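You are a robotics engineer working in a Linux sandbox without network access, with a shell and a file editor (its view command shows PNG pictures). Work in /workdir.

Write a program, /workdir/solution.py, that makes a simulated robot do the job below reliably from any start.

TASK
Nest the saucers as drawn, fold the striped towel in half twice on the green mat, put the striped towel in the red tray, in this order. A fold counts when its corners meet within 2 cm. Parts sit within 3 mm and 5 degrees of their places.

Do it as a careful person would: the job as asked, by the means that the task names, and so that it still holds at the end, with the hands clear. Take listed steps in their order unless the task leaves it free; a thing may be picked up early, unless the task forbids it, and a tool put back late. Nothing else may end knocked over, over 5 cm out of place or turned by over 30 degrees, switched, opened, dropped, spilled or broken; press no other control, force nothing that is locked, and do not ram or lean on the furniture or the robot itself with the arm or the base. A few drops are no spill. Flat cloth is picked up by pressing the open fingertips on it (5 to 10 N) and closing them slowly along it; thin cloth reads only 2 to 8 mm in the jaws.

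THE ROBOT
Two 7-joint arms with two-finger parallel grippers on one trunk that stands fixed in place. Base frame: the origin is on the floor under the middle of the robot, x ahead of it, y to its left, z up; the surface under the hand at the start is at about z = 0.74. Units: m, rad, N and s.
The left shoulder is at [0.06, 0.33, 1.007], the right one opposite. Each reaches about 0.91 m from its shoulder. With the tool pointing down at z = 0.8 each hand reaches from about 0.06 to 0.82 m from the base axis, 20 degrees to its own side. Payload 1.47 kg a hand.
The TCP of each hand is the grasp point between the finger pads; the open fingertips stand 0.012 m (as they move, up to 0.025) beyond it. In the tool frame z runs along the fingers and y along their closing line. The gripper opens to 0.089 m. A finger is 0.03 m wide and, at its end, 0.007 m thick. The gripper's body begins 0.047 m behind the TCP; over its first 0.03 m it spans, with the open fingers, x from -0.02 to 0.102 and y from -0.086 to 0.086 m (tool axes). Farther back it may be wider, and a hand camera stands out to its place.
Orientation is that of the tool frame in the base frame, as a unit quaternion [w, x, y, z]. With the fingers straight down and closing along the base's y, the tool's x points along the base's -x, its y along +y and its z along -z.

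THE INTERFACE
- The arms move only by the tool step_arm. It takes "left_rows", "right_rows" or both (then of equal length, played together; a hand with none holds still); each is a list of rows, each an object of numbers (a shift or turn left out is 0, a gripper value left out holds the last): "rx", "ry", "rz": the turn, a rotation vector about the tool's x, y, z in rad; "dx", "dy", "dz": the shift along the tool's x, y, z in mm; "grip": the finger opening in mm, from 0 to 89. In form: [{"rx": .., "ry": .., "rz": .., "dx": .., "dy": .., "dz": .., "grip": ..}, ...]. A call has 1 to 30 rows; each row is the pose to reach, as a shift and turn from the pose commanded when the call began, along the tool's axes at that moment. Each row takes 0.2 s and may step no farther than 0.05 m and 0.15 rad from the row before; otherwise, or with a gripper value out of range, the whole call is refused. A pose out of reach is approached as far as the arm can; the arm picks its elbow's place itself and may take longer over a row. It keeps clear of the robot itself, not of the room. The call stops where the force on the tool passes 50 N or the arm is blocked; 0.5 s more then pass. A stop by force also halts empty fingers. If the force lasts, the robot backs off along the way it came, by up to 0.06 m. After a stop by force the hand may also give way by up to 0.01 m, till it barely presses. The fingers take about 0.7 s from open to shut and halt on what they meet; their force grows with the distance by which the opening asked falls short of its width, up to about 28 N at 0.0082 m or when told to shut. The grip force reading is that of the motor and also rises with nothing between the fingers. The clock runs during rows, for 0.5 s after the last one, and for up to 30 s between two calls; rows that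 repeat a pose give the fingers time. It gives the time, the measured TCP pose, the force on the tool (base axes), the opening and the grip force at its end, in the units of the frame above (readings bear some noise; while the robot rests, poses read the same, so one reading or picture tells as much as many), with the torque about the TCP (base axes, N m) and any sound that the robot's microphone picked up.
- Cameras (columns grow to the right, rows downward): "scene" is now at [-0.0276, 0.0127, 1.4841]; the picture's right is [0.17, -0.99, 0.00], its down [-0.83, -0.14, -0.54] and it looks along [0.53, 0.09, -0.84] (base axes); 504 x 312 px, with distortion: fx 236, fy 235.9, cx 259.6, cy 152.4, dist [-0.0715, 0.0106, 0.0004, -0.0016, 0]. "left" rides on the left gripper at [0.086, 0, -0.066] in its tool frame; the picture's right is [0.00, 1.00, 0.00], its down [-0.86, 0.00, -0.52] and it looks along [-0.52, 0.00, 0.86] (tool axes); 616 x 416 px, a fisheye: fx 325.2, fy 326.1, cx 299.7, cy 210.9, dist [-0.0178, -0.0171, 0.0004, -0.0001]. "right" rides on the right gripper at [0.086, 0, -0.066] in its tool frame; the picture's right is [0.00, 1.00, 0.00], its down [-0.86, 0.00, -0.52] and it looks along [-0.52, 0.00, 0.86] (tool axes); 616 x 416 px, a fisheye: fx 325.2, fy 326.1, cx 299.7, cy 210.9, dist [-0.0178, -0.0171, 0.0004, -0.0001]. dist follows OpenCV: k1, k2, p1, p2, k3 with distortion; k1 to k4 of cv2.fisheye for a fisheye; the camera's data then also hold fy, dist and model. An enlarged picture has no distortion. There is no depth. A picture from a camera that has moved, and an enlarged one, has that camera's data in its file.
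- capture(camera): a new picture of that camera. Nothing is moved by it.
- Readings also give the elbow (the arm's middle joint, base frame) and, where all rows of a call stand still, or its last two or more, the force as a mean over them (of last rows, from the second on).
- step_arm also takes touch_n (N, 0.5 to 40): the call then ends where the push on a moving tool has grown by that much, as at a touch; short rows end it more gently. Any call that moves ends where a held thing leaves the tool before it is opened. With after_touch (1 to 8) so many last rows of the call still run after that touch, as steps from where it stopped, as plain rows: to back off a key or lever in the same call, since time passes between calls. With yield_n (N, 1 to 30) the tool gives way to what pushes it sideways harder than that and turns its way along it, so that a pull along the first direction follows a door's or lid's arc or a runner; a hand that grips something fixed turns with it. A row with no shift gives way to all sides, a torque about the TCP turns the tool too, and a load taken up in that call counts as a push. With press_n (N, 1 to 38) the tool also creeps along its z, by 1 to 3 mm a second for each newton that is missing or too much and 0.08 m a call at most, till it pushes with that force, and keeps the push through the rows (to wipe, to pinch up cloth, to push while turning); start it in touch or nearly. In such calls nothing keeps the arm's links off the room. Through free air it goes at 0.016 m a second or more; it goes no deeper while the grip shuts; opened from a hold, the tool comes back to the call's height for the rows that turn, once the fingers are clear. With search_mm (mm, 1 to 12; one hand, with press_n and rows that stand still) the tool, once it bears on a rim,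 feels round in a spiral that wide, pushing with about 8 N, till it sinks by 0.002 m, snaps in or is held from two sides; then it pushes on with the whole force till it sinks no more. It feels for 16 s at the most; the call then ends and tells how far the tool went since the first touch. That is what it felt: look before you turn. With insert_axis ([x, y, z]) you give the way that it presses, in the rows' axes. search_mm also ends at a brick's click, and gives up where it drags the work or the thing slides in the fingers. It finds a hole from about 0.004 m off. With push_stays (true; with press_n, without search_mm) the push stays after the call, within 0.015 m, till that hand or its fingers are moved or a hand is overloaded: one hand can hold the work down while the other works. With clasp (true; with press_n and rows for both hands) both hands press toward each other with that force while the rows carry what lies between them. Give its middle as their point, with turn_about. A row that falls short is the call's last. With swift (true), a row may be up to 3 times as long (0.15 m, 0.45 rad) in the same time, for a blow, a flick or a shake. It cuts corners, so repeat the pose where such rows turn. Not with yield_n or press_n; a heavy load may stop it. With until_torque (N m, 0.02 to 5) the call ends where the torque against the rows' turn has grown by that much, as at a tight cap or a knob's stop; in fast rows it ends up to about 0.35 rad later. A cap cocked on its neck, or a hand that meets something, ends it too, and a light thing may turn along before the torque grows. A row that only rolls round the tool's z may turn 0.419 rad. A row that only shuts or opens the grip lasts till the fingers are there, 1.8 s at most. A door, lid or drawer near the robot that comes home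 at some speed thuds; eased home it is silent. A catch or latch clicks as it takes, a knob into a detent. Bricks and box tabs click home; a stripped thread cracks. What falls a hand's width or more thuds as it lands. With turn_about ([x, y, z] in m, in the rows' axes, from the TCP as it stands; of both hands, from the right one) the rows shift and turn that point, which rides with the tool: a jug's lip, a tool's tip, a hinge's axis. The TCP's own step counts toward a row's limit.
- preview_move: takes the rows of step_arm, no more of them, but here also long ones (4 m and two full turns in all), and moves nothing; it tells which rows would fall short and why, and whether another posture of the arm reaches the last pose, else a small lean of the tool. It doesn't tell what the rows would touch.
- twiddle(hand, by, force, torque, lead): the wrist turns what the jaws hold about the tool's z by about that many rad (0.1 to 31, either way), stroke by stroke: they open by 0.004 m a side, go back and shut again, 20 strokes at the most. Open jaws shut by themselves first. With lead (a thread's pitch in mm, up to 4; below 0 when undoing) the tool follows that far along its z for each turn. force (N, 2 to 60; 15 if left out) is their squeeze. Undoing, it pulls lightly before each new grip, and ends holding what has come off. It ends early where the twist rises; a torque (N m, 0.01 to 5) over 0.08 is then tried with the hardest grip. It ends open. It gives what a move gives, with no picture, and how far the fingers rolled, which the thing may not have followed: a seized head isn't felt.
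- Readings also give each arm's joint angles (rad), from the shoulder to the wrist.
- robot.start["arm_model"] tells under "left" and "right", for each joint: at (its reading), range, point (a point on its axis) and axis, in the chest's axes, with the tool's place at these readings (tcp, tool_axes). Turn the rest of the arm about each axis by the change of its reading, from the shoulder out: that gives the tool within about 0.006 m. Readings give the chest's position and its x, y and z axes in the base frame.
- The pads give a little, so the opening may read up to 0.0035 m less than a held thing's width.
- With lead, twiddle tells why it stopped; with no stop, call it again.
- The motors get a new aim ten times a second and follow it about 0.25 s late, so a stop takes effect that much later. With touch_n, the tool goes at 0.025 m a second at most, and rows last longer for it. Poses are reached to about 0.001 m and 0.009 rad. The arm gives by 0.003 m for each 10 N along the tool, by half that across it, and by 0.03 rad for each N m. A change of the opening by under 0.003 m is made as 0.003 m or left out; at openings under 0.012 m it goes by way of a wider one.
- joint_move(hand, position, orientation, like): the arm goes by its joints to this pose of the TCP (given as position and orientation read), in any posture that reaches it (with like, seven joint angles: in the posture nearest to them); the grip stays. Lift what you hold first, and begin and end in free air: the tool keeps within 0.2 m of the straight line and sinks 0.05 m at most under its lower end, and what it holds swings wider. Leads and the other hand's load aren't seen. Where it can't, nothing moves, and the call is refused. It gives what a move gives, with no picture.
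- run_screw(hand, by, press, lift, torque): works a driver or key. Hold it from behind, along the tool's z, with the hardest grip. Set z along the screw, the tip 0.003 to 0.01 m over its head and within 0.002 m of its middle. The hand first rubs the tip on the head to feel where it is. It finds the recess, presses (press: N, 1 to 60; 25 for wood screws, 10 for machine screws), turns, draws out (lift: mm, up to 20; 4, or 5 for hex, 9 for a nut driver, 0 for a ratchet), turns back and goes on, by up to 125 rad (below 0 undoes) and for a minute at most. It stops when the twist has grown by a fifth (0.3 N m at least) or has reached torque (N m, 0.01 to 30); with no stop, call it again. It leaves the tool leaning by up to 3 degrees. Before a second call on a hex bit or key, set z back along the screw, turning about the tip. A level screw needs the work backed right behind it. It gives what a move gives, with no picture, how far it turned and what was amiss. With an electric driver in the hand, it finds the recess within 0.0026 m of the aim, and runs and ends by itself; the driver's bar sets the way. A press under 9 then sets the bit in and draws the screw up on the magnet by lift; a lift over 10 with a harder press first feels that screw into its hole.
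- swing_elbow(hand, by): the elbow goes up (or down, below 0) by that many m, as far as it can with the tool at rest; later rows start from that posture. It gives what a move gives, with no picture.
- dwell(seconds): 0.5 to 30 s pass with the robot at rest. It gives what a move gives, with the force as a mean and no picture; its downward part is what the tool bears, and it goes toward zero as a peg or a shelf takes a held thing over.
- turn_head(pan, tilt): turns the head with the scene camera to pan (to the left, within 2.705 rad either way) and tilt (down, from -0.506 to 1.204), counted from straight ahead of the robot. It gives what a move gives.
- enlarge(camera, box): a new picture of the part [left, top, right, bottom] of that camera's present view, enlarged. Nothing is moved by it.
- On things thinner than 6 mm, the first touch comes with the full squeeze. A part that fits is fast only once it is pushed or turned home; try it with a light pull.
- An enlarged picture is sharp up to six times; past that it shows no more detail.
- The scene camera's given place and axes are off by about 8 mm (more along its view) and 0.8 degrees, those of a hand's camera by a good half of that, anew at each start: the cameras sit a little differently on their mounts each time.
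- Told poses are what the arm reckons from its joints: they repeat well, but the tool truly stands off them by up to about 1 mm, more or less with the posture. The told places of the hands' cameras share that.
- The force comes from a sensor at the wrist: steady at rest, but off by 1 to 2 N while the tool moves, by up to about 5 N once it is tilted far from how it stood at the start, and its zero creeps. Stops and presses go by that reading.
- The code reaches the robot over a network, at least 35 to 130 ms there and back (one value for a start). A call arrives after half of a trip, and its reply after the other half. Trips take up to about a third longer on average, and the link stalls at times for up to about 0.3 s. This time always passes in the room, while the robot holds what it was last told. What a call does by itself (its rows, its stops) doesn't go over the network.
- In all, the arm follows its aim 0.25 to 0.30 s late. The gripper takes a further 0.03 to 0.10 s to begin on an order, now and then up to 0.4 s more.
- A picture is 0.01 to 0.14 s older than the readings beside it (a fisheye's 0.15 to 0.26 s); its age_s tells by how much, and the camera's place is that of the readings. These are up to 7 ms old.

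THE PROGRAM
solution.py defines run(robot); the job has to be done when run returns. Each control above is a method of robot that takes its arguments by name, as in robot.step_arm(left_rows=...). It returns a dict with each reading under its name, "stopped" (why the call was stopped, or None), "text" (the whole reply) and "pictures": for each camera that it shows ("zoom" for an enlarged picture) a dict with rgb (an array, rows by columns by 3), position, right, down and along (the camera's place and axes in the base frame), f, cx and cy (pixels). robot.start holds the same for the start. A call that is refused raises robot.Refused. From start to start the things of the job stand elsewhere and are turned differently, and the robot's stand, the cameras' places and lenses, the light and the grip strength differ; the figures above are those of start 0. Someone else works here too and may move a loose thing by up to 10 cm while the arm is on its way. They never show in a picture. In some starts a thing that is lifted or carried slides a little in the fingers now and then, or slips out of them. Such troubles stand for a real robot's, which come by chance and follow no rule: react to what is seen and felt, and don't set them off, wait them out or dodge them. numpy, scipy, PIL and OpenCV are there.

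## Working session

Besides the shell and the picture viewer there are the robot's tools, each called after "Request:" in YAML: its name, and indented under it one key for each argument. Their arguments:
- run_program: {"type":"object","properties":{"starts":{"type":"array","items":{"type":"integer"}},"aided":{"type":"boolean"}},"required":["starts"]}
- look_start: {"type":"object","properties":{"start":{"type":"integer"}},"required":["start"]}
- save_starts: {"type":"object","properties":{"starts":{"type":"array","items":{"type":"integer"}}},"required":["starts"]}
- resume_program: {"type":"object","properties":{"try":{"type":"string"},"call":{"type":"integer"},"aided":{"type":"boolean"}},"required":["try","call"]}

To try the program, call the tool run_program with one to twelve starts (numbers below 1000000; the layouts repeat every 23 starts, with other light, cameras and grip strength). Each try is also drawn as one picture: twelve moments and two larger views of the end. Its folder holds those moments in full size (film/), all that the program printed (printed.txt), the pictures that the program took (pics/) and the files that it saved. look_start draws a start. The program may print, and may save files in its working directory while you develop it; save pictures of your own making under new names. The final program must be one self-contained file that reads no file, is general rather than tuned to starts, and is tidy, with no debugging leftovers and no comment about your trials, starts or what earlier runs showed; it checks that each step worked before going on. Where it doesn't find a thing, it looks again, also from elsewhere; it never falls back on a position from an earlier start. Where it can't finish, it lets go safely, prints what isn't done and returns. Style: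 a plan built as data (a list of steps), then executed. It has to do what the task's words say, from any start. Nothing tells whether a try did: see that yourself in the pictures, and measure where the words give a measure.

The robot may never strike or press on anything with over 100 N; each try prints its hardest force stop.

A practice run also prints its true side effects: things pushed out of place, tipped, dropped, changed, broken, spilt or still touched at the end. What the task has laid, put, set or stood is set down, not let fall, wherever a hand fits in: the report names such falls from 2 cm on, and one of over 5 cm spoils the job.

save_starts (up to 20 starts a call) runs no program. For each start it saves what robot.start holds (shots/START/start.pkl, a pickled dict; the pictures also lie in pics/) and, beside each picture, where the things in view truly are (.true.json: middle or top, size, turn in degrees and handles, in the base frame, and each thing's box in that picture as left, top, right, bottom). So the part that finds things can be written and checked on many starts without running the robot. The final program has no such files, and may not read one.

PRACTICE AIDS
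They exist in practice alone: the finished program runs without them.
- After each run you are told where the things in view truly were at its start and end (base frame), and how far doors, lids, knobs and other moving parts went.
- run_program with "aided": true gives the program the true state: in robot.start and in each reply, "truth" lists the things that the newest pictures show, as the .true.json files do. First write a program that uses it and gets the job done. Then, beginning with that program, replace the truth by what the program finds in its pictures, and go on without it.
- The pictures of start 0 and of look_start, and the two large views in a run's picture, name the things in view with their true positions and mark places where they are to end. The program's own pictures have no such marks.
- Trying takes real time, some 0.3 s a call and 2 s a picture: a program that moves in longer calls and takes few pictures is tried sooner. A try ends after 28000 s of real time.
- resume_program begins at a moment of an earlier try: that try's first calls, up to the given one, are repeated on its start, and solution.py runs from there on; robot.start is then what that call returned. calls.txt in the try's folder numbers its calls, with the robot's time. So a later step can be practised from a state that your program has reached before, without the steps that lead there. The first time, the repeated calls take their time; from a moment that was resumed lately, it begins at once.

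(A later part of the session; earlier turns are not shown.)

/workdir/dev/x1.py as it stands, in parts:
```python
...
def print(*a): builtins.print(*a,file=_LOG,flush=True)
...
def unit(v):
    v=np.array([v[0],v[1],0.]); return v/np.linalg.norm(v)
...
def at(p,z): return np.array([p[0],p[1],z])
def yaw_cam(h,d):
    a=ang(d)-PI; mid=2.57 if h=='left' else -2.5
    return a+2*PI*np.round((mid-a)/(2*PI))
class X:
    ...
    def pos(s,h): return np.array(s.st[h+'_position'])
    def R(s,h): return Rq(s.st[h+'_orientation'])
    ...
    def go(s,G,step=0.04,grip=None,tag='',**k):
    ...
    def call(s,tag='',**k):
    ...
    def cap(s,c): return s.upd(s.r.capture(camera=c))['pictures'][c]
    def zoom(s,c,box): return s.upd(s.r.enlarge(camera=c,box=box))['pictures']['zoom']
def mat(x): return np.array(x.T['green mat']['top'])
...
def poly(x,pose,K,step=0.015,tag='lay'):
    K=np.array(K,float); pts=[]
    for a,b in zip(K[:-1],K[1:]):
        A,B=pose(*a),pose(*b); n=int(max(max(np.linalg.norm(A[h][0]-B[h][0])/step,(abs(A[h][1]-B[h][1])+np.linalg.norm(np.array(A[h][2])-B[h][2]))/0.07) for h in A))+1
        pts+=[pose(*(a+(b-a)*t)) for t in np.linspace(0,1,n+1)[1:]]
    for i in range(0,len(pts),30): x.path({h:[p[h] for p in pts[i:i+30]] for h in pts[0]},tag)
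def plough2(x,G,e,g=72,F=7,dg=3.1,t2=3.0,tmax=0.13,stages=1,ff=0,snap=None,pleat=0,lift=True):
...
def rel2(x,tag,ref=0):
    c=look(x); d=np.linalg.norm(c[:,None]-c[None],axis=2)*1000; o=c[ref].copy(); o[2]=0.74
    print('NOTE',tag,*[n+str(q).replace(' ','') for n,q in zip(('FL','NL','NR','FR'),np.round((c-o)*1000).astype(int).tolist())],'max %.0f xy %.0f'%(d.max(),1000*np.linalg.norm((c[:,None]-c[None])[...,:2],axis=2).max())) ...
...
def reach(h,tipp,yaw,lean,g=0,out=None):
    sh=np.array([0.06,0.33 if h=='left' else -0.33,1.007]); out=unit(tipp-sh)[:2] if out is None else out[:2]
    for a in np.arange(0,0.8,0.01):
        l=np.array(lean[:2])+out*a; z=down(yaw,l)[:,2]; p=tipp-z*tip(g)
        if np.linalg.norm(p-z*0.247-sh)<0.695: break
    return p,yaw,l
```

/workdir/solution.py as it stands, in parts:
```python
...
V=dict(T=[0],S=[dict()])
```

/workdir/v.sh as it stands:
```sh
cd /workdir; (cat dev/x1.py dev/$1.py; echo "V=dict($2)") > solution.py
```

View /workdir/v_a.png

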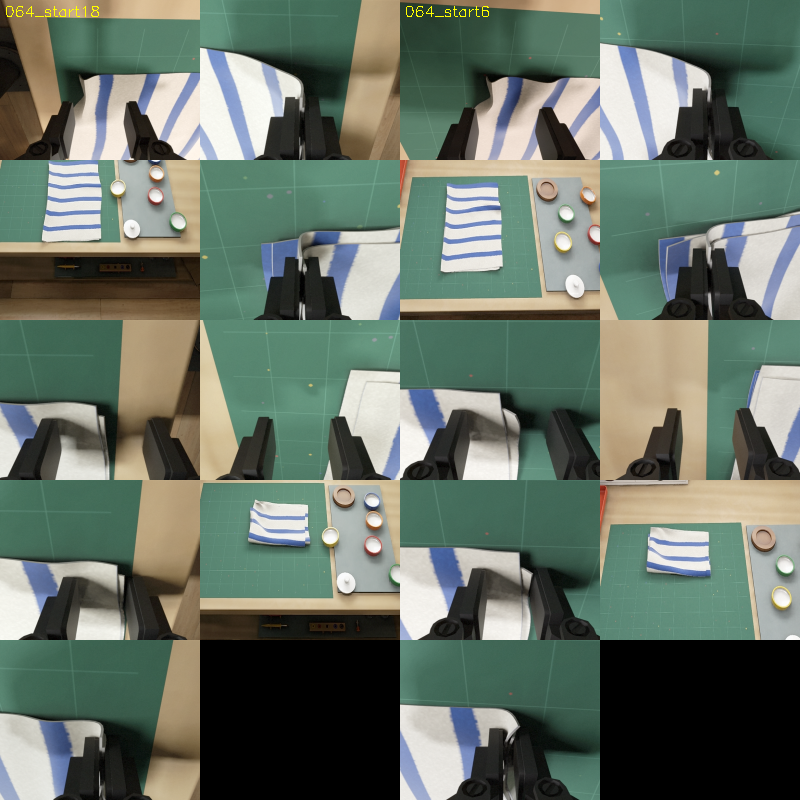

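```bash
cd /workdir; tail -3 runs/064_start6/calls.txt | cut -c1-40;  tail -3 runs/064_start18/calls.txt | cut -c1-40; cat > dev/e43.py <<'E'
EX=np.array([1.,0,0]); EY=np.array([0,1.,0])
def carry(x,v,ims):
    c=rel2(x,'packet'); m=mat(x); h='left'; K=c.mean(0); t=x.T['striped towel']; C=np.array(t['corners']); print('NOTE outline',np.round((C-K)*1000).astype(int).tolist())
    near=C[np.argsort(C[:,0])[:2]]; near=near[np.argsort(near[:,1])]; u=unit(near[1]-near[0]); e=np.cross(u,UP); o=at(near[0],0.74)
    def snap(t=None):
        ims.append(x.zoom(h,[60,0,540,384])['rgb'])
        if t:
            x.cap('scene'); c=np.array(x.T['striped towel']['own_corners']); print('NOTE',t,np.round((c-c[0])*1000).astype(int).tolist(),'max',round(1000*np.linalg.norm(c[:,None]-c[None],axis=2).max()))
    yw=yaw_cam(h,-u); p=o+u*v['t']/1000
    plough2(x,{h:(p+e*v['d']/1000,yw)},e,v['d']+14,v['F'],t2=v['t2'],tmax=0.15); snap('up')
    P=x.pos(h)+x.R(h)[:,2]*0.024; T=np.array(x.T['linen tray']['top']); goal=T-EX*0.075+EY*(v['t']/1000-0.105); y1=yaw_cam(h,-EY)
    def pose(px,py,z,a,yw): return {h:reach(h,np.array([px,py,0.74+z]),yw,EX*a)}
    H=0.185; X0=goal[0]+v['run']/1000
    poly(x,pose,[(P[0],P[1],P[2]-0.74,0.1,yw),(P[0]+0.05,P[1],0.12,0,yw),(P[0]+0.1,P[1],H,0,yw)],step=0.015); snap('hang')
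    poly(x,pose,[(P[0]+0.1,P[1],H,0,yw),(X0,goal[1],H,0.2,y1)],step=0.025); snap('over')
    poly(x,pose,[(X0,goal[1],H,0.2,y1),(X0-0.005,goal[1],0.135,0.2,y1),(X0-0.06,goal[1],0.08,0.3,y1),(goal[0]+0.015,goal[1],0.02,0.4,y1)],step=0.01); snap('down')
    x.call('open',left_rows=[{'grip':30}]*2); x.go({h:(x.pos(h)-x.R(h)[:,2]*0.08,)},step=0.02)
    snap(); x.go({h:([0.35,0.25,1.05],None,(0,0))}); x.r.turn_head(pan=0.55,tilt=0.8); snap('end'); ims[-1]=x.zoom('scene',[180,80,340,208])['rgb']; print('NOTE in tray',np.round((np.array(x.T['striped towel']['corners'])-T)*1000).astype(int).tolist())
def main(robot):
    v=dict(t=100,d=38,F=8,t2=6,run=135)
    k=int(np.argmin(np.abs(np.array(V['T'])-robot.start['time']))); v.update(V['S'][k]); print('NOTE',V['S'][k])
    x=X(robot); x.cap('scene'); ims=[]
    try: carry(x,v,ims)
    finally:
        ims=[cv2.resize((255*(i/255.)**0.7).astype(np.uint8),(200,160),interpolation=cv2.INTER_AREA) for i in ims]; ims+=[ims[0]*0]*(-len(ims)%2); n=len(ims)//2
        cv2.imwrite('strip.png',np.hstack([np.vstack(ims[:n]),np.vstack(ims[n:])])[...,::-1])
E
sh v.sh e43 "T=[0],S=[dict()]"
```

```text
57 114.4 s step_arm
58 114.5 s enlarge
59 114.6 s enlarge
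57 124.4 s step_arm
58 124.5 s enlarge
59 124.7 s enlarge
```

```bash
cd /workdir; cat dev/x1.py; cat dev/e42.py; cat dev/e43.py; cat v.sh show.sh st.py
```

```text
import numpy as np, cv2, builtins
from scipy.spatial.transform import Rotation as Rot
np.set_printoptions(precision=4,suppress=True,linewidth=200)
_LOG=open('log.txt','w')
def print(*a): builtins.print(*a,file=_LOG,flush=True)
PI=np.pi; UP=np.array([0,0,1.]); HANDS=('left','right')
def Rq(q): return Rot.from_quat([q[1],q[2],q[3],q[0]]).as_matrix()
def down(yaw=0,lean=(0,0)):
    return Rot.from_rotvec([lean[1],-lean[0],0]).as_matrix()@Rot.from_euler('z',yaw).as_matrix()@np.diag([-1.,1,-1])
def tip(g): return float(np.interp(g,[0,6,15,30,45,60,75,89],[.0242,.0249,.0253,.0249,.0235,.0211,.0172,.0122]))
def unit(v):
    v=np.array([v[0],v[1],0.]); return v/np.linalg.norm(v)
def ang(v): return np.arctan2(v[1],v[0])
def at(p,z): return np.array([p[0],p[1],z])
def yaw_cam(h,d):
    a=ang(d)-PI; mid=2.57 if h=='left' else -2.5
    return a+2*PI*np.round((mid-a)/(2*PI))
class X:
    def __init__(s,robot):
        s.r=robot; s.T={}; s.upd(robot.start)
    def upd(s,r):
        if 'left_position' in r: s.st=r
        for t in r.get('truth',[]): s.T[t['name']]=t
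        return r
    def pos(s,h): return np.array(s.st[h+'_position'])
    def R(s,h): return Rq(s.st[h+'_orientation'])
    def state(s,h):
        R=s.R(h); z=R[:,2]; n=np.hypot(z[0],z[1]); lean=z[:2]/max(n,1e-9)*np.arctan2(n,-z[2])
        Q=down(0,lean)@np.diag([-1.,1,-1]); cam=Q.T@R[:,0]
        return s.pos(h),yaw_cam(h,cam),lean
    def rows(s,h,pts,grip=None):
        p0,R0=s.pos(h),s.R(h); out=[]
        for p,yaw,lean in pts:
            d=R0.T@(np.array(p)-p0); rv=Rot.from_matrix(R0.T@down(yaw,lean)).as_rotvec()
            row=dict(zip(('dx','dy','dz','rx','ry','rz'),map(float,np.r_[d*1000,rv])))
            if grip is not None: row['grip']=float(grip)
            out.append(row)
        return out
    def go(s,G,step=0.04,grip=None,tag='',**k):
        A={};B={};n=1
        for h,g in G.items():
            a=s.state(h); g=list(g)+[None]*(3-len(g))
            b=[np.array(g[i],float) if g[i] is not None else a[i] for i in range(3)]
            if g[1] is not None and g[2] is None: b[2]=np.zeros(2)
            A[h],B[h]=a,b
            n=max(n,int(max(np.linalg.norm(b[0]-a[0])/step,(abs(b[1]-a[1])+np.linalg.norm(b[2]-a[2]))/0.135))+1)
        m=22 if max(abs(B[h][1]-A[h][1]) for h in G)>2.9 else 30
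        for i0 in range(0,n,m):
            ts=[(i+1)/n for i in range(i0,min(n,i0+m))]
            r=s.call(tag,**{h+'_rows':s.rows(h,[[a+(b-a)*t for a,b in zip(A[h],B[h])] for t in ts],grip) for h in G},**k)
        return r
    def path(s,P,tag='',grip=None,**k): return s.call(tag,**{h+'_rows':s.rows(h,P[h],grip) for h in P},**k)
    def call(s,tag='',**k):
        r=s.upd(s.r.step_arm(**k))
        for h in HANDS:
            if h+'_rows' in k:
                print(f"{r['time']:.1f}",tag,h,r[h+'_position'],'F',r[h+'_ft_force'],'T',r[h+'_torque'],'op',r[h+'_opening'],r[h+'_finger_force'],r['stopped'] or '')
        std=('time','left_','right_','chest','head pan','left joints allow','right joints allow','stops so far')
        for l in r['text'].split('\n'):
            if not l.startswith(std): print('    #',tag,l[:200])
        return r
    def cap(s,c): return s.upd(s.r.capture(camera=c))['pictures'][c]
    def zoom(s,c,box): return s.upd(s.r.enlarge(camera=c,box=box))['pictures']['zoom']
def mat(x): return np.array(x.T['green mat']['top'])
def look(x,tag=None):
    x.zoom('scene',[100,50,400,236]); t=x.T['striped towel']; c=np.array(t['own_corners'])
    if tag:
        d=np.linalg.norm(c[:,None]-c[None],axis=2)*1000
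        print('NOTE',tag,np.round((c-mat(x))*1000).astype(int).tolist(),'L%.0f R%.0f F%.0f N%.0f max%.0f'%(d[0,1],d[2,3],d[0,3],d[1,2],d.max()),'open',t.get('lies_open'),'top',t['top_z'])
    return c
def rise(x,hands,dz=0.08,**k): x.go({h:(x.pos(h)+UP*dz,) for h in hands},**{'step':0.025,**k})
def park(x,yl=None,yr=None):
    x.go({'left':([0.4,0.5,1.0],yl,(0,0)),'right':([0.4,-0.5,1.0],yr,(0,0))})
def setdown(x,G,g,F,z=0.742,keep=False):
    G={h:(v[0],v[1],np.array(v[2][:2]) if len(v)>2 else np.zeros(2)) for h,v in G.items()}
    def pose(v,up):
        R=down(v[1],v[2]); return (at(v[0],z+0.015*np.linalg.norm(v[2]))-R[:,2]*tip(g)+UP*up,v[1],v[2])
    x.go({h:pose(v,0.06) for h,v in G.items()},grip=None if keep else g)
    x.go({h:pose(v,0.003) for h,v in G.items()},step=0.02)
    x.call('press',**{h+'_rows':[{}]*5 for h in G},press_n=F)
def slide(x,G,E,g=89,F=6,step=0.02):
    setdown(x,G,g,F)
    x.go({h:(at(p,x.pos(h)[2]),y) for h,(p,y) in E.items()},step=step,press_n=F,tag='slide')
    rise(x,G)
def close(x,hands,g,F,dg=3.1):
    gs=list(np.arange(g-dg,11,-dg))+[0,0]
    for i in range(0,len(gs),30): x.call('close',**{h+'_rows':[{'grip':float(a)} for a in gs[i:i+30]] for h in hands},press_n=F)
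def frame(c,axis):
    # returns corners (a0,a1,b0,b1): a = left hand's edge, b = right hand's edge; 0 = minus side, 1 = plus side
    FL,NL,NR,FR=c
    return (FR,FL,NR,NL) if axis=='x' else (NL,FL,NR,FR)
def reflat(x,axis,k0=1):
    for k in (k0,-k0):
        a0,a1,b0,b1=frame(look(x),axis); u=unit(a1+b1-a0-b0); e=unit(a0+a1-b0-b1)
        A,B=(a1,b1) if k>0 else (a0,b0); half=0.21 if axis=='x' else 0.15
        goal=(mat(x)-(A+B)/2)@u*k+half+(0.03 if k==k0 else 0)
        G={'left':(A-u*k*0.035-e*0.04,yaw_cam('left',e)),'right':(B-u*k*0.035+e*0.04,yaw_cam('right',-e))}
        slide(x,G,{h:(p+u*k*max(goal,0.01),y) for h,(p,y) in G.items()},g=30,step=0.015)
def pinch(x,G,g=44,F=6,z=0.742,dg=3.1):
    setdown(x,G,g,F,z); close(x,G,g,F,dg)
    o=[x.st[h+'_opening'] for h in G]
    x.go({h:(at(x.pos(h),0.81),) for h in G},step=0.01,grip=0)
    print('NOTE pinch',o,[(x.st[h+'_opening'],x.st[h+'_finger_force']) for h in G])
def lay(x,G,d,half,end,run,lean=0.0,zl=0.770,drag=0.0,tag='',pics=False,og=25):
    # end: where the fold ends along d, from the pinch
    P={h:x.pos(h) for h in G}; top=0.741+half+0.013+0.012
    def pose(s,z,a=0): return {h:(at(P[h]+d*s,z),G[h][1],-d[:2]*a+(np.array(G[h][2][:2]) if len(G[h])>2 else 0)) for h in G}
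    x.go(pose(end-drag-run,top),step=0.012,tag='lift'); look(x,tag+' hang')
    if pics:
        for h in G: x.cap(h)
    pts=[pose(end-drag-run+run*t,zl+(top-zl)*(1-t),lean*t) for t in np.linspace(0,1,27)[1:]]
    pts+=[pose(end-drag*(1-t),zl,lean) for t in (.33,.66,1)]
    x.path({h:[p[h] for p in pts] for h in G},'lay'); look(x,tag+' laid')
    if pics:
        for h in G: x.cap(h)
    x.call('open',**{h+'_rows':[{'grip':og}]*2 for h in G})
    x.go({h:(x.pos(h)-x.R(h)[:,2]*0.07,) for h in G},step=0.015)
    if pics:
        for h in G: x.cap(h)
    return look(x,tag+' free')
def strip(c):
    FL,NL,NR,FR=c; e=unit(FL+FR-NL-NR); u=np.array([-e[1],e[0],0]); return (FL+FR+NL+NR)/4,e,u
def reflat2(x,w=0.205,F=6):
    for k,extra in ((1,0.025),(-1,0)):
        c=look(x); o,e,u=strip(c); E=(c[0]+c[3])/2 if k>0 else (c[1]+c[2])/2
        goal=(mat(x)-E)@e*k+0.15+extra
        G={'left':(E-e*k*0.035+u*(w-0.03),yaw_cam('left',u)),'right':(E-e*k*0.035+u*0.03,yaw_cam('right',-u))}
        slide(x,G,{h:(p+e*k*max(goal,0.01),y) for h,(p,y) in G.items()},g=30,step=0.015,F=F)
def stretch2(x,ins=0.045,F=6):
    c=look(x); o,e,u=strip(c); A=(c[0]+c[3])/2; B=(c[1]+c[2])/2
    miss=0.30-min(np.linalg.norm(c[0]-c[1]),np.linalg.norm(c[2]-c[3])); sh=(mat(x)-o)@e
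    G={'left':(A-e*0.05+u*ins,yaw_cam('left',u)),'right':(B+e*0.05+u*ins,yaw_cam('right',-u))}
    slide(x,G,{h:(p+e*(sh+k*(miss/2+0.004)),y) for k,(h,(p,y)) in zip((1,-1),G.items())},g=10,step=0.005,F=F)
def rel(x,tag):
    c=look(x); d=np.linalg.norm(c[:,None]-c[None],axis=2)*1000; r=np.round((c-c[2])*1000).astype(int)
    print('NOTE',tag,'FL',r[0].tolist(),'NL',r[1].tolist(),'FR',r[3].tolist(),'z',round((c[2,2]-0.74)*1000),'max',round(d.max())); return c
def lay2(x,G,P,d,half,end,touch=0.02,drag=0.06,run=1.1,lean=0.4,lean0=0.0,zl=0.770,step=0.008,tag='',hang=False):
    top=0.741+half+0.013; R=(top-touch-zl)*run
    def pose(s,z,a=0): return {h:(at(P[h]+d*s,z),G[h][1],-d[:2]*a+(np.array(G[h][2][:2]) if len(G[h])>2 else 0)) for h in G}
    s0=end-R-drag-touch-0.012
    x.go(pose((x.pos('left')-P['left'])@d*0.5+s0*0.5,top+0.012),step=0.015,tag='lift')
    x.go(pose(s0,top+0.012,lean0),step=0.015,tag='lift')
    if hang: rel(x,tag+' hang')
    K=np.array([(s0,top+0.012,lean0),(s0+touch+0.012,top-touch,lean0),(end-R,top-touch,lean0),(end,zl,lean)])
    L=np.r_[0,np.cumsum(np.linalg.norm(np.diff(K[:,:2],axis=0),axis=1)+1e-6)]; n=int(L[-1]/step)+1
    pts=[pose(*[np.interp(t,L,K[:,j]) for j in range(3)]) for t in np.linspace(0,L[-1],n+1)[1:]]
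    for i in range(0,n,30): x.path({h:[p[h] for p in pts[i:i+30]] for h in G},'lay')
    return rel(x,tag+' laid')
def plough(x,G,e,g=46,F=6,dg=3.1,z=0.742,hold=1.0):
    setdown(x,G,g,F,z)
    gs=list(np.arange(g-dg,11,-dg))+[0,0]; rows={}
    for h in G:
        R=x.R(h); rows[h+'_rows']=[dict(zip(('dx','dy','dz'),map(float,R.T@(e*(g-max(a,4))/2*hold))),grip=float(a)) for a in gs]
    x.call('close',**rows,press_n=F)
    o=[x.st[h+'_opening'] for h in G]
    x.go({h:(at(x.pos(h),0.81),) for h in G},step=0.01,grip=0)
    print('NOTE plough',o,[(x.st[h+'_opening'],x.st[h+'_finger_force']) for h in G])
def poly(x,pose,K,step=0.015,tag='lay'):
    K=np.array(K,float); pts=[]
    for a,b in zip(K[:-1],K[1:]):
        A,B=pose(*a),pose(*b); n=int(max(max(np.linalg.norm(A[h][0]-B[h][0])/step,(abs(A[h][1]-B[h][1])+np.linalg.norm(np.array(A[h][2])-B[h][2]))/0.07) for h in A))+1
        pts+=[pose(*(a+(b-a)*t)) for t in np.linspace(0,1,n+1)[1:]]
    for i in range(0,len(pts),30): x.path({h:[p[h] for p in pts[i:i+30]] for h in pts[0]},tag)
def plough2(x,G,e,g=72,F=7,dg=3.1,t2=3.0,tmax=0.13,stages=1,ff=0,snap=None,pleat=0,lift=True):
    # G: hand -> (point of the holding finger's inner face, yaw); e points from the edge into the cloth
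    tl=lambda g:min(tmax,t2/(g+7))
    setdown(x,{h:(v[0]-e*g/2000,v[1],e*tl(g)) for h,v in G.items()},g,F,0.740)
    gs=list(np.arange(g-dg,11,-dg))+[0,0]; g0=g
    def tcp(h,g):
        R=down(G[h][1],e*tl(max(g,8))); a=R[:,1]*np.sign(R[:,1]@e)
        return -a*max(g,6)/2000-R[:,2]*(tip(g) if ff else 0.023),G[h][1],e[:2]*tl(max(g,8))
    if snap: snap()
    for part in np.array_split(np.array(gs),stages):
        rows={}
        for h in G:
            p0,_,_=tcp(h,g0); R0=down(G[h][1],e*tl(max(g0,8))); rr=[]
            for a in part:
                p,yw,l=tcp(h,a); rr.append(dict(zip(('dx','dy','dz','rx','ry','rz'),map(float,np.r_[R0.T@(p-p0)*1000,Rot.from_matrix(R0.T@down(yw,l)).as_rotvec()])),grip=float(a)))
            rows[h+'_rows']=rr
        x.call('close',**rows,press_n=F); g0=part[-1]
        if snap: snap()
    o=[x.st[h+'_opening'] for h in G]
    if pleat:
        P={h:x.pos(h)+x.R(h)[:,2]*0.024 for h in G}
        def pose(z,a): return {h:(P[h]+UP*(z+0.011*(abs(np.sin(a))-np.sin(tmax))*(abs(a)>tmax))-down(G[h][1],e[:2]*a)[:,2]*0.024,G[h][1],e[:2]*a) for h in G}
        poly(x,pose,[(0,tmax),(0.002,0),(0.003,-pleat)],tag='pleat'); poly(x,pose,[(0.003,-pleat),(0.02,-pleat/2),(0.044,-0.1)],step=0.01)
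    elif lift: x.go({h:(at(x.pos(h),0.81),) for h in G},step=0.01,grip=0)
    print('NOTE plough',o,[(x.st[h+'_opening'],x.st[h+'_finger_force']) for h in G])
    if snap: snap()
def rel2(x,tag,ref=0):
    c=look(x); d=np.linalg.norm(c[:,None]-c[None],axis=2)*1000; o=c[ref].copy(); o[2]=0.74
    print('NOTE',tag,*[n+str(q).replace(' ','') for n,q in zip(('FL','NL','NR','FR'),np.round((c-o)*1000).astype(int).tolist())],'max %.0f xy %.0f'%(d.max(),1000*np.linalg.norm((c[:,None]-c[None])[...,:2],axis=2).max())); return c
def run(robot):
    try: main(robot)
    except Exception:
        import traceback; print('NOTE CRASH',traceback.format_exc()[-400:].replace('\n',' | '))
def reach(h,tipp,yaw,lean,g=0,out=None):
    sh=np.array([0.06,0.33 if h=='left' else -0.33,1.007]); out=unit(tipp-sh)[:2] if out is None else out[:2]
    for a in np.arange(0,0.8,0.01):
        l=np.array(lean[:2])+out*a; z=down(yaw,l)[:,2]; p=tipp-z*tip(g)
        if np.linalg.norm(p-z*0.247-sh)<0.695: break
    return p,yaw,l
EX=np.array([1.,0,0]); EY=np.array([0,1.,0])
def cxm(m): return min(max(m[0]-0.045,0.45),m[0]+0.04)
def onmat(x):
    m=mat(x); FL,NL,NR,FR=look(x); e=unit(FR-NR); u=np.array([-e[1],e[0],0])
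    p=FR-e*0.15+u*0.03; q=np.array([cxm(m),np.clip(0,m[1]-0.025,m[1]+0.025)-0.18,0])
    setdown(x,{'right':(p,yaw_cam('right',u))},89,6); z=x.pos('right')[2]
    k=p+(q-p)*np.array([1,0.55,0])
    x.go({'right':(at(k,z),-PI/2)},step=0.02,press_n=6); x.go({'right':(at(q,z),-PI/2)},step=0.02,press_n=6); rise(x,['right'],0.12)
def crease(x,v,ims):
    park(x,yaw_cam('left',EY),yaw_cam('right',EX)); FL,NL,NR,FR=rel2(x,'flat',2); e=unit(FL-NL); u=np.cross(UP,e); h='left'
    G={h:(NL-u*v['io']/1000+e*v['dc']/1000,yaw_cam(h,u))}
    plough2(x,G,e,v['dc']+10,7,t2=1.4,tmax=0.09,lift=False)
    x.call('open',left_rows=[{'grip':40}]*2); rise(x,[h],0.05); ims.append(x.zoom(h,[130,70,470,342])['rgb'])
def fold1(x,v,ims):
    m=mat(x); sg=1; far,near=('right','left')
    park(x,*[yaw_cam(h,EX if h==far else -EX) for h in HANDS])
    c=rel2(x,'creased',2); a0,a1,b0,b1=frame(c,'x'); u=unit(a1+b1-a0-b0); e=np.cross(u,UP); fi=v['fi']; b=u*v['b1']/1000; o=c.mean(0)
    G={far:(o+e*(((a0+a1)/2-o)@e-fi)+b,yaw_cam(far,e)),near:(o+e*(((b0+b1)/2-o)@e+0.02)+b,yaw_cam(near,-e))}
    l=np.linalg.norm(reach(far,at(G[far][0],0.742),G[far][1],(0,0),out=e)[2])
    G[far]=(*G[far],e*l); pinch(x,G)
    P={h:x.pos(h)+x.R(h)[:,2]*0.024 for h in G}; z0=P[near][2]-0.74; C=(P[far]+P[near])/2; th=ang(P[far]-P[near]); half=(0.28-fi)/2; h0=np.linalg.norm(P[far]-P[near])/2
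    cx=cxm(m)-(fi-0.02)/2
    def pose(y,z,a,cx,r,hf):
        ee=np.array([np.cos(r),np.sin(r),0])
        return {h:reach(h,np.array([cx,y,0.74+z])+ee*k*hf,yaw_cam(h,ee*k),-EY*sg*a,out=EX) for h,k in ((far,1),(near,-1))}
    y0=-sg*0.09; y1=y0+sg*v['run']
    poly(x,pose,[(C[1],z0,0,C[0],th,h0),(C[1],0.15,0,C[0],th,h0),((C[1]+y0)/2,0.222,0,cx,0,half),(y0,0.222,0,cx,0,half)],step=0.015); rel2(x,'hang',2)
    poly(x,pose,[(y0,0.222,0,cx,0,half),(y0+sg*0.01,0.205,0,cx,0,half),(y1,0.008,v['ll'],cx,0,half)],step=0.012); print('NOTE lean',round(l,2),h0,half)
    x.call('open',**{h+'_rows':[{'grip':25}]*2 for h in G}); x.go({h:(x.pos(h)-x.R(h)[:,2]*0.07,) for h in G},step=0.02)
    park(x,yaw_cam('left',EY),yaw_cam('right',-EY)); ims.append(x.zoom('scene',[190,110,370,254])['rgb'])
def fold2(x,v,ims):
    FL,NL,NR,FR=rel2(x,'f1'); e=unit(FL+FR-NL-NR); u=np.cross(UP,e); o=at((NL+NR)/2,0.74); A,B='left','right'
    def snap(t=None,c=B):
        ims.append(x.zoom(c,[170,120,430,328])['rgb'])
        if t: rel2(x,t)
    ya,yb=yaw_cam(A,u),yaw_cam(B,-u)
    def Q(s,t,z): return o+(e*s+u*t+UP*z)/1000
    plough2(x,{A:(Q(v['d']-6,v['ic'],0),ya),B:(Q(v['dB'],v['io'],0),yb)},e,v['d']+12,v['F'],t2=2.5,tmax=0.15,stages=2,snap=snap); rel2(x,'up')
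    P={h:x.pos(h)+x.R(h)[:,2]*0.024 for h in HANDS}; yw={A:ya,B:yb}
    F=(FL+FR)/2; lat=(F-o)@u; S={h:(F-P[h])@e-v[k]/1000 for h,k in ((A,'shortA'),(B,'short'))}; H=0.10; l=v['lean']; zr=v['zr']/1000
    def pose(f,s,z,a): return {h:reach(h,at(P[h]+e*(f*S[h]+s)+u*lat*f,0.74+z),yw[h],e[:2]*a,out=EX) for h in HANDS}
    poly(x,pose,[(0,0,.046,0.12),(0,0.04,H*0.85,0),(.5,0,H,-0.1),(1,-0.05,H*0.75,-l*0.7),(1,-0.01,zr+0.018,-l),(1,0,zr,-l)],step=0.012); snap('down')
    x.call('open',**{h+'_rows':[{'grip':30}]*2 for h in HANDS})
    poly(x,pose,[(1,0,zr,-l),(1,0.005,zr,0),(1,0.055,zr,0.1)],step=0.008); rise(x,HANDS,0.04); snap()
    park(x); rel2(x,'free'); ims.append(x.zoom('scene',[190,90,350,218])['rgb'])
def main(robot):
    v=dict(stage=0,io=22,dc=42,fi=0.025,b1=0,run=0.21,ll=0.3,ic=170,d=33,dB=22,F=7,lean=0.4,zr=14,short=24,shortA=28)
    k=int(np.argmin(np.abs(np.array(V['T'])-robot.start['time']))); v.update(V['S'][k]); print('NOTE',V['S'][k])
    x=X(robot); x.cap('scene'); ims=[]
    try:
        if v['stage']<1: robot.turn_head(pan=0.0,tilt=0.95); park(x,None,-PI/2); x.cap('scene'); onmat(x)
        if v['stage']<2: crease(x,v,ims); fold1(x,v,ims)
        fold2(x,v,ims)
    finally:
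        ims=[cv2.resize((255*(i/255.)**0.7).astype(np.uint8),(200,160),interpolation=cv2.INTER_AREA) for i in ims]; ims+=[ims[0]*0]*(-len(ims)%2); n=len(ims)//2
        cv2.imwrite('strip.png',np.hstack([np.vstack(ims[:n]),np.vstack(ims[n:])])[...,::-1])
EX=np.array([1.,0,0]); EY=np.array([0,1.,0])
def carry(x,v,ims):
    c=rel2(x,'packet'); m=mat(x); h='left'; K=c.mean(0); t=x.T['striped towel']; C=np.array(t['corners']); print('NOTE outline',np.round((C-K)*1000).astype(int).tolist())
    near=C[np.argsort(C[:,0])[:2]]; near=near[np.argsort(near[:,1])]; u=unit(near[1]-near[0]); e=np.cross(u,UP); o=at(near[0],0.74)
    def snap(t=None):
        ims.append(x.zoom(h,[60,0,540,384])['rgb'])
        if t:
            x.cap('scene'); c=np.array(x.T['striped towel']['own_corners']); print('NOTE',t,np.round((c-c[0])*1000).astype(int).tolist(),'max',round(1000*np.linalg.norm(c[:,None]-c[None],axis=2).max()))
    yw=yaw_cam(h,-u); p=o+u*v['t']/1000
    plough2(x,{h:(p+e*v['d']/1000,yw)},e,v['d']+14,v['F'],t2=v['t2'],tmax=0.15); snap('up')
    P=x.pos(h)+x.R(h)[:,2]*0.024; T=np.array(x.T['linen tray']['top']); goal=T-EX*0.075+EY*(v['t']/1000-0.105); y1=yaw_cam(h,-EY)
    def pose(px,py,z,a,yw): return {h:reach(h,np.array([px,py,0.74+z]),yw,EX*a)}
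    H=0.185; X0=goal[0]+v['run']/1000
    poly(x,pose,[(P[0],P[1],P[2]-0.74,0.1,yw),(P[0]+0.05,P[1],0.12,0,yw),(P[0]+0.1,P[1],H,0,yw)],step=0.015); snap('hang')
    poly(x,pose,[(P[0]+0.1,P[1],H,0,yw),(X0,goal[1],H,0.2,y1)],step=0.025); snap('over')
    poly(x,pose,[(X0,goal[1],H,0.2,y1),(X0-0.005,goal[1],0.135,0.2,y1),(X0-0.06,goal[1],0.08,0.3,y1),(goal[0]+0.015,goal[1],0.02,0.4,y1)],step=0.01); snap('down')
    x.call('open',left_rows=[{'grip':30}]*2); x.go({h:(x.pos(h)-x.R(h)[:,2]*0.08,)},step=0.02)
    snap(); x.go({h:([0.35,0.25,1.05],None,(0,0))}); x.r.turn_head(pan=0.55,tilt=0.8); snap('end'); ims[-1]=x.zoom('scene',[180,80,340,208])['rgb']; print('NOTE in tray',np.round((np.array(x.T['striped towel']['corners'])-T)*1000).astype(int).tolist())
def main(robot):
    v=dict(t=100,d=38,F=8,t2=6,run=135)
    k=int(np.argmin(np.abs(np.array(V['T'])-robot.start['time']))); v.update(V['S'][k]); print('NOTE',V['S'][k])
    x=X(robot); x.cap('scene'); ims=[]
    try: carry(x,v,ims)
    finally:
        ims=[cv2.resize((255*(i/255.)**0.7).astype(np.uint8),(200,160),interpolation=cv2.INTER_AREA) for i in ims]; ims+=[ims[0]*0]*(-len(ims)%2); n=len(ims)//2
        cv2.imwrite('strip.png',np.hstack([np.vstack(ims[:n]),np.vstack(ims[n:])])[...,::-1])
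cd /workdir; (cat dev/x1.py dev/$1.py; echo "V=dict($2)") > solution.py
for d in $(ls -d runs/* | tail -${1:-1}); do echo $d; grep -E "${2:-#|close|NOTE}" $d/log.txt | cut -c1-230; done
import sys,glob,cv2,numpy as np
ims=[]
for d in sorted(glob.glob('runs/*'))[-int(sys.argv[1]):]:
    i=cv2.imread(d+'/strip.png')
    if i is not None: cv2.putText(i,d[5:],(4,16),0,0.5,(0,255,255),1); ims.append(i)
H=max(i.shape[0] for i in ims); cv2.imwrite("v_a.png",np.hstack([np.pad(i,((0,H-i.shape[0]),(0,0),(0,0))) for i in ims])[:int(sys.argv[2]) if len(sys.argv)>2 else H])
```

Request:
resume_program:
  try: "064_start6"
  call: 59
  aided: true

```text
start 6: the program ran to its end; ended at 150 s after 27 calls; force stops 0; side effects: none; picture: runs/065_start6/film.png
truly, at the start (base frame, m): blue mixing saucer middle [0.29, -0.413, 0.753], turned 78.0 degrees; green mixing saucer middle [0.463, -0.311, 0.755], turned -106.0 degrees; yellow mixing saucer middle [0.37, -0.28, 0.755], turned -143.0 degrees; orange mixing saucer middle [0.528, -0.409, 0.754], turned 123.0 degrees; red mixing saucer middle [0.392, -0.403, 0.755], turned 78.0 degrees; saucer lid middle [0.248, -0.294, 0.76], turned 140.0 degrees; striped towel middle [0.306, 0.424, 0.728], its own corners [[0.482, 0.558, 0.664], [0.184, 0.556, 0.632], [0.178, 0.246, 0.684], [0.431, 0.212, 0.744]], 78% lying open; green mat top [0.425, 0.05, 0.74], turned -90.0 degrees; linen tray top [0.625, 0.425, 0.744], turned -90.0 degrees; saucer board middle [0.425, -0.305, 0.743], turned -90.0 degrees; saucer stand middle [0.555, -0.257, 0.753], turned -90.0 degrees; red tray middle [0.625, 0.425, 0.752], turned -90.0 degrees
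truly, at the end (base frame, m): blue mixing saucer middle [0.29, -0.413, 0.753], turned 78.0 degrees; green mixing saucer middle [0.463, -0.311, 0.755], turned -106.0 degrees; yellow mixing saucer middle [0.37, -0.28, 0.755], turned -143.0 degrees; orange mixing saucer middle [0.528, -0.409, 0.754], turned 123.0 degrees; red mixing saucer middle [0.392, -0.403, 0.755], turned 78.0 degrees; saucer lid middle [0.248, -0.294, 0.76], turned 140.0 degrees; striped towel middle [0.609, 0.428, 0.753], its own corners [[0.633, 0.339, 0.745], [0.663, 0.332, 0.76], [0.673, 0.325, 0.757], [0.687, 0.337, 0.745]], 25% lying open; green mat top [0.425, 0.05, 0.74], turned -90.0 degrees; linen tray top [0.625, 0.425, 0.744], turned -90.0 degrees; saucer board middle [0.425, -0.305, 0.743], turned -90.0 degrees; saucer stand middle [0.555, -0.257, 0.753], turned -90.0 degrees; red tray middle [0.625, 0.425, 0.752], turned -90.0 degrees
```

Request:
resume_program:
  try: "064_start18"
  call: 59
  aided: true

```text
start 18: the program ran to its end; ended at 163 s after 27 calls; force stops 0; side effects: none; picture: runs/066_start18/film.png
truly, at the start (base frame, m): blue mixing saucer middle [0.681, -0.308, 0.755], turned -4.0 degrees; green mixing saucer middle [0.431, -0.349, 0.755], turned -90.0 degrees; yellow mixing saucer middle [0.552, -0.143, 0.753], turned 69.0 degrees; orange mixing saucer middle [0.608, -0.303, 0.755], turned -90.0 degrees; red mixing saucer middle [0.521, -0.284, 0.755], turned -11.0 degrees; saucer lid middle [0.41, -0.181, 0.76], turned -141.0 degrees; striped towel middle [0.456, 0.402, 0.738], its own corners [[0.626, 0.605, 0.741], [0.329, 0.624, 0.723], [0.325, 0.209, 0.691], [0.587, 0.184, 0.744]], 95% lying open; green mat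 top [0.575, 0.1, 0.74], turned -90.0 degrees; linen tray top [0.775, 0.475, 0.744], turned -90.0 degrees; saucer board middle [0.575, -0.255, 0.743], turned -90.0 degrees; saucer stand middle [0.705, -0.207, 0.753], turned -90.0 degrees
truly, at the end (base frame, m): blue mixing saucer middle [0.681, -0.308, 0.755], turned -4.0 degrees; green mixing saucer middle [0.431, -0.349, 0.755], turned -90.0 degrees; yellow mixing saucer middle [0.552, -0.144, 0.753], turned 71.0 degrees; orange mixing saucer middle [0.608, -0.303, 0.755], turned -90.0 degrees; red mixing saucer middle [0.521, -0.284, 0.755], turned -11.0 degrees; saucer lid middle [0.41, -0.181, 0.76], turned -141.0 degrees; striped towel middle [0.757, 0.479, 0.753], its own corners [[0.783, 0.404, 0.745], [0.818, 0.389, 0.756], [0.833, 0.386, 0.745], [0.829, 0.385, 0.745]], 25% lying open; green mat top [0.575, 0.1, 0.74], turned -90.0 degrees; linen tray top [0.775, 0.475, 0.744], turned -90.0 degrees; saucer board middle [0.575, -0.255, 0.743], turned -90.0 degrees
```

```bash
cd /workdir; sh show.sh 2 "#|NOTE"; python3 st.py 2
```

```text
runs/065_start6
NOTE {}
NOTE packet FL[0,0,1] NL[-5,5,6] NR[-3,-6,5] FR[-1,3,3] max 11 xy 11
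NOTE outline [[-144, -7, 0], [-1, -7, 1], [13, 202, 8], [-131, 202, 3]]
NOTE plough [0.0112] [(0.0036, 7.5)]
NOTE up [[0, 0, 0], [-24, 3, 5], [-16, -7, 3], [-1, 3, 4]] max 25
NOTE hang [[0, 0, 0], [34, -2, 33], [34, -11, 20], [27, 1, 1]] max 47
NOTE over [[0, 0, 0], [32, -4, 35], [21, -7, 19], [26, 4, 1]] max 48
NOTE down [[0, 0, 0], [28, -6, 16], [37, -12, 13], [53, -2, 4]] max 53
NOTE end [[0, 0, 0], [30, -7, 15], [40, -14, 12], [54, -2, 0]] max 54
NOTE in tray [[-80, 102, 20], [-84, -98, 1], [62, -88, 1], [62, 100, 14]]
runs/066_start18
NOTE {}
NOTE packet FL[0,0,1] NL[-6,0,6] NR[5,-9,3] FR[-6,-3,3] max 15 xy 14
NOTE outline [[-138, -9, 1], [7, -6, 0], [20, 191, 9], [-132, 203, 5]]
NOTE plough [0.0063] [(0.0036, 27.6)]
NOTE up [[0, 0, 0], [-18, 2, 5], [-5, -8, 3], [-7, -4, 1]] max 19
NOTE hang [[0, 0, 0], [47, 4, 29], [29, 8, 6], [20, 10, 6]] max 55
NOTE over [[0, 0, 0], [36, 3, 35], [29, 10, 12], [19, 5, 12]] max 50
NOTE down [[0, 0, 0], [34, -15, 14], [47, -19, 1], [44, -19, 0]] max 51
NOTE end [[0, 0, 0], [35, -15, 11], [50, -18, 0], [46, -19, 0]] max 53
NOTE in tray [[-86, 102, 17], [-85, -101, 14], [58, -89, 1], [62, 95, 16]]
```

View /workdir/v_a.png

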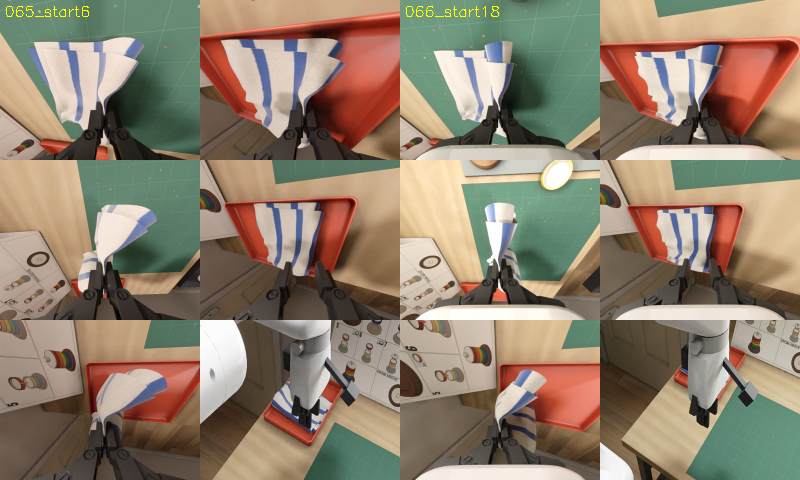

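```bash
cd /workdir; cat > dev/e44.py <<'E'
EX=np.array([1.,0,0]); EY=np.array([0,1.,0])
def carry(x,v,ims):
    c=rel2(x,'packet'); m=mat(x); h='left'; K=c.mean(0); t=x.T['striped towel']; C=np.array(t['corners'])
    rt=C[np.argsort(C[:,1])[:2]]; rt=rt[np.argsort(rt[:,0])]; u=unit(rt[0]-rt[1]); e=np.cross(u,UP); o=at(K,0.74)
    o=o+e*min((c-o)@e)
    def snap(t=None):
        ims.append(x.zoom(h,[60,0,540,384])['rgb'])
        if t:
            x.cap('scene'); c=np.array(x.T['striped towel']['own_corners']); print('NOTE',t,np.round((c-c[0])*1000).astype(int).tolist(),'max',round(1000*np.linalg.norm(c[:,None]-c[None],axis=2).max()))
    yw=yaw_cam(h,-u); p=o+u*v['t']/1000
    x.go({h:(at(p,0.95),yw)})
    plough2(x,{h:(p+e*v['d']/1000,yw)},e,v['d']+v['gap'],v['F'],t2=v['t2'],tmax=0.15); snap('up')
    P=x.pos(h)+x.R(h)[:,2]*0.024; T=np.array(x.T['linen tray']['top']); goal=T-EY*0.075+EX*(0.075-v['t']/1000); y1=yaw_cam(h,EX)
    def pose(px,py,z,a,yw): return {h:reach(h,np.array([px,py,0.74+z]),yw,EY*a,out=EX)}
    H=0.245; Y0=goal[1]+v['run']/1000
    poly(x,pose,[(P[0],P[1],P[2]-0.74,0.1,yw),(P[0],P[1]+0.06,0.14,0,yw),(P[0],P[1]+0.15,H,0,yw)],step=0.015); snap('hang')
    poly(x,pose,[(P[0],P[1]+0.15,H,0,yw),(goal[0],Y0,H,0.0,y1)],step=0.025); snap('over')
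    poly(x,pose,[(goal[0],Y0,H,0.0,y1),(goal[0],Y0-0.005,0.195,0.0,y1),(goal[0],goal[1]+0.065,0.10,0.3,y1),(goal[0],goal[1],0.02,0.5,y1)],step=0.01); snap('down')
    x.call('open',left_rows=[{'grip':25}]*2); x.go({h:(x.pos(h)-x.R(h)[:,2]*0.08,)},step=0.02)
    snap('free'); x.go({h:([0.35,0.15,1.05],None,(0,0))}); x.r.turn_head(pan=0.55,tilt=0.8); snap('end'); ims[-1]=x.zoom('scene',[180,80,340,208])['rgb']; print('NOTE in tray',np.round((np.array(x.T['striped towel']['corners'])-T)*1000).astype(int).tolist())
def main(robot):
    v=dict(t=60,d=26,gap=20,F=7,t2=2.5,run=180)
    k=int(np.argmin(np.abs(np.array(V['T'])-robot.start['time']))); v.update(V['S'][k]); print('NOTE',V['S'][k])
    x=X(robot); x.cap('scene'); ims=[]
    try: carry(x,v,ims)
    finally:
        ims=[cv2.resize((255*(i/255.)**0.7).astype(np.uint8),(200,160),interpolation=cv2.INTER_AREA) for i in ims]; ims+=[ims[0]*0]*(-len(ims)%2); n=len(ims)//2
        cv2.imwrite('strip.png',np.hstack([np.vstack(ims[:n]),np.vstack(ims[n:])])[...,::-1])
E
sh v.sh e44 "T=[0],S=[dict()]"
```

```text
(no output)
```

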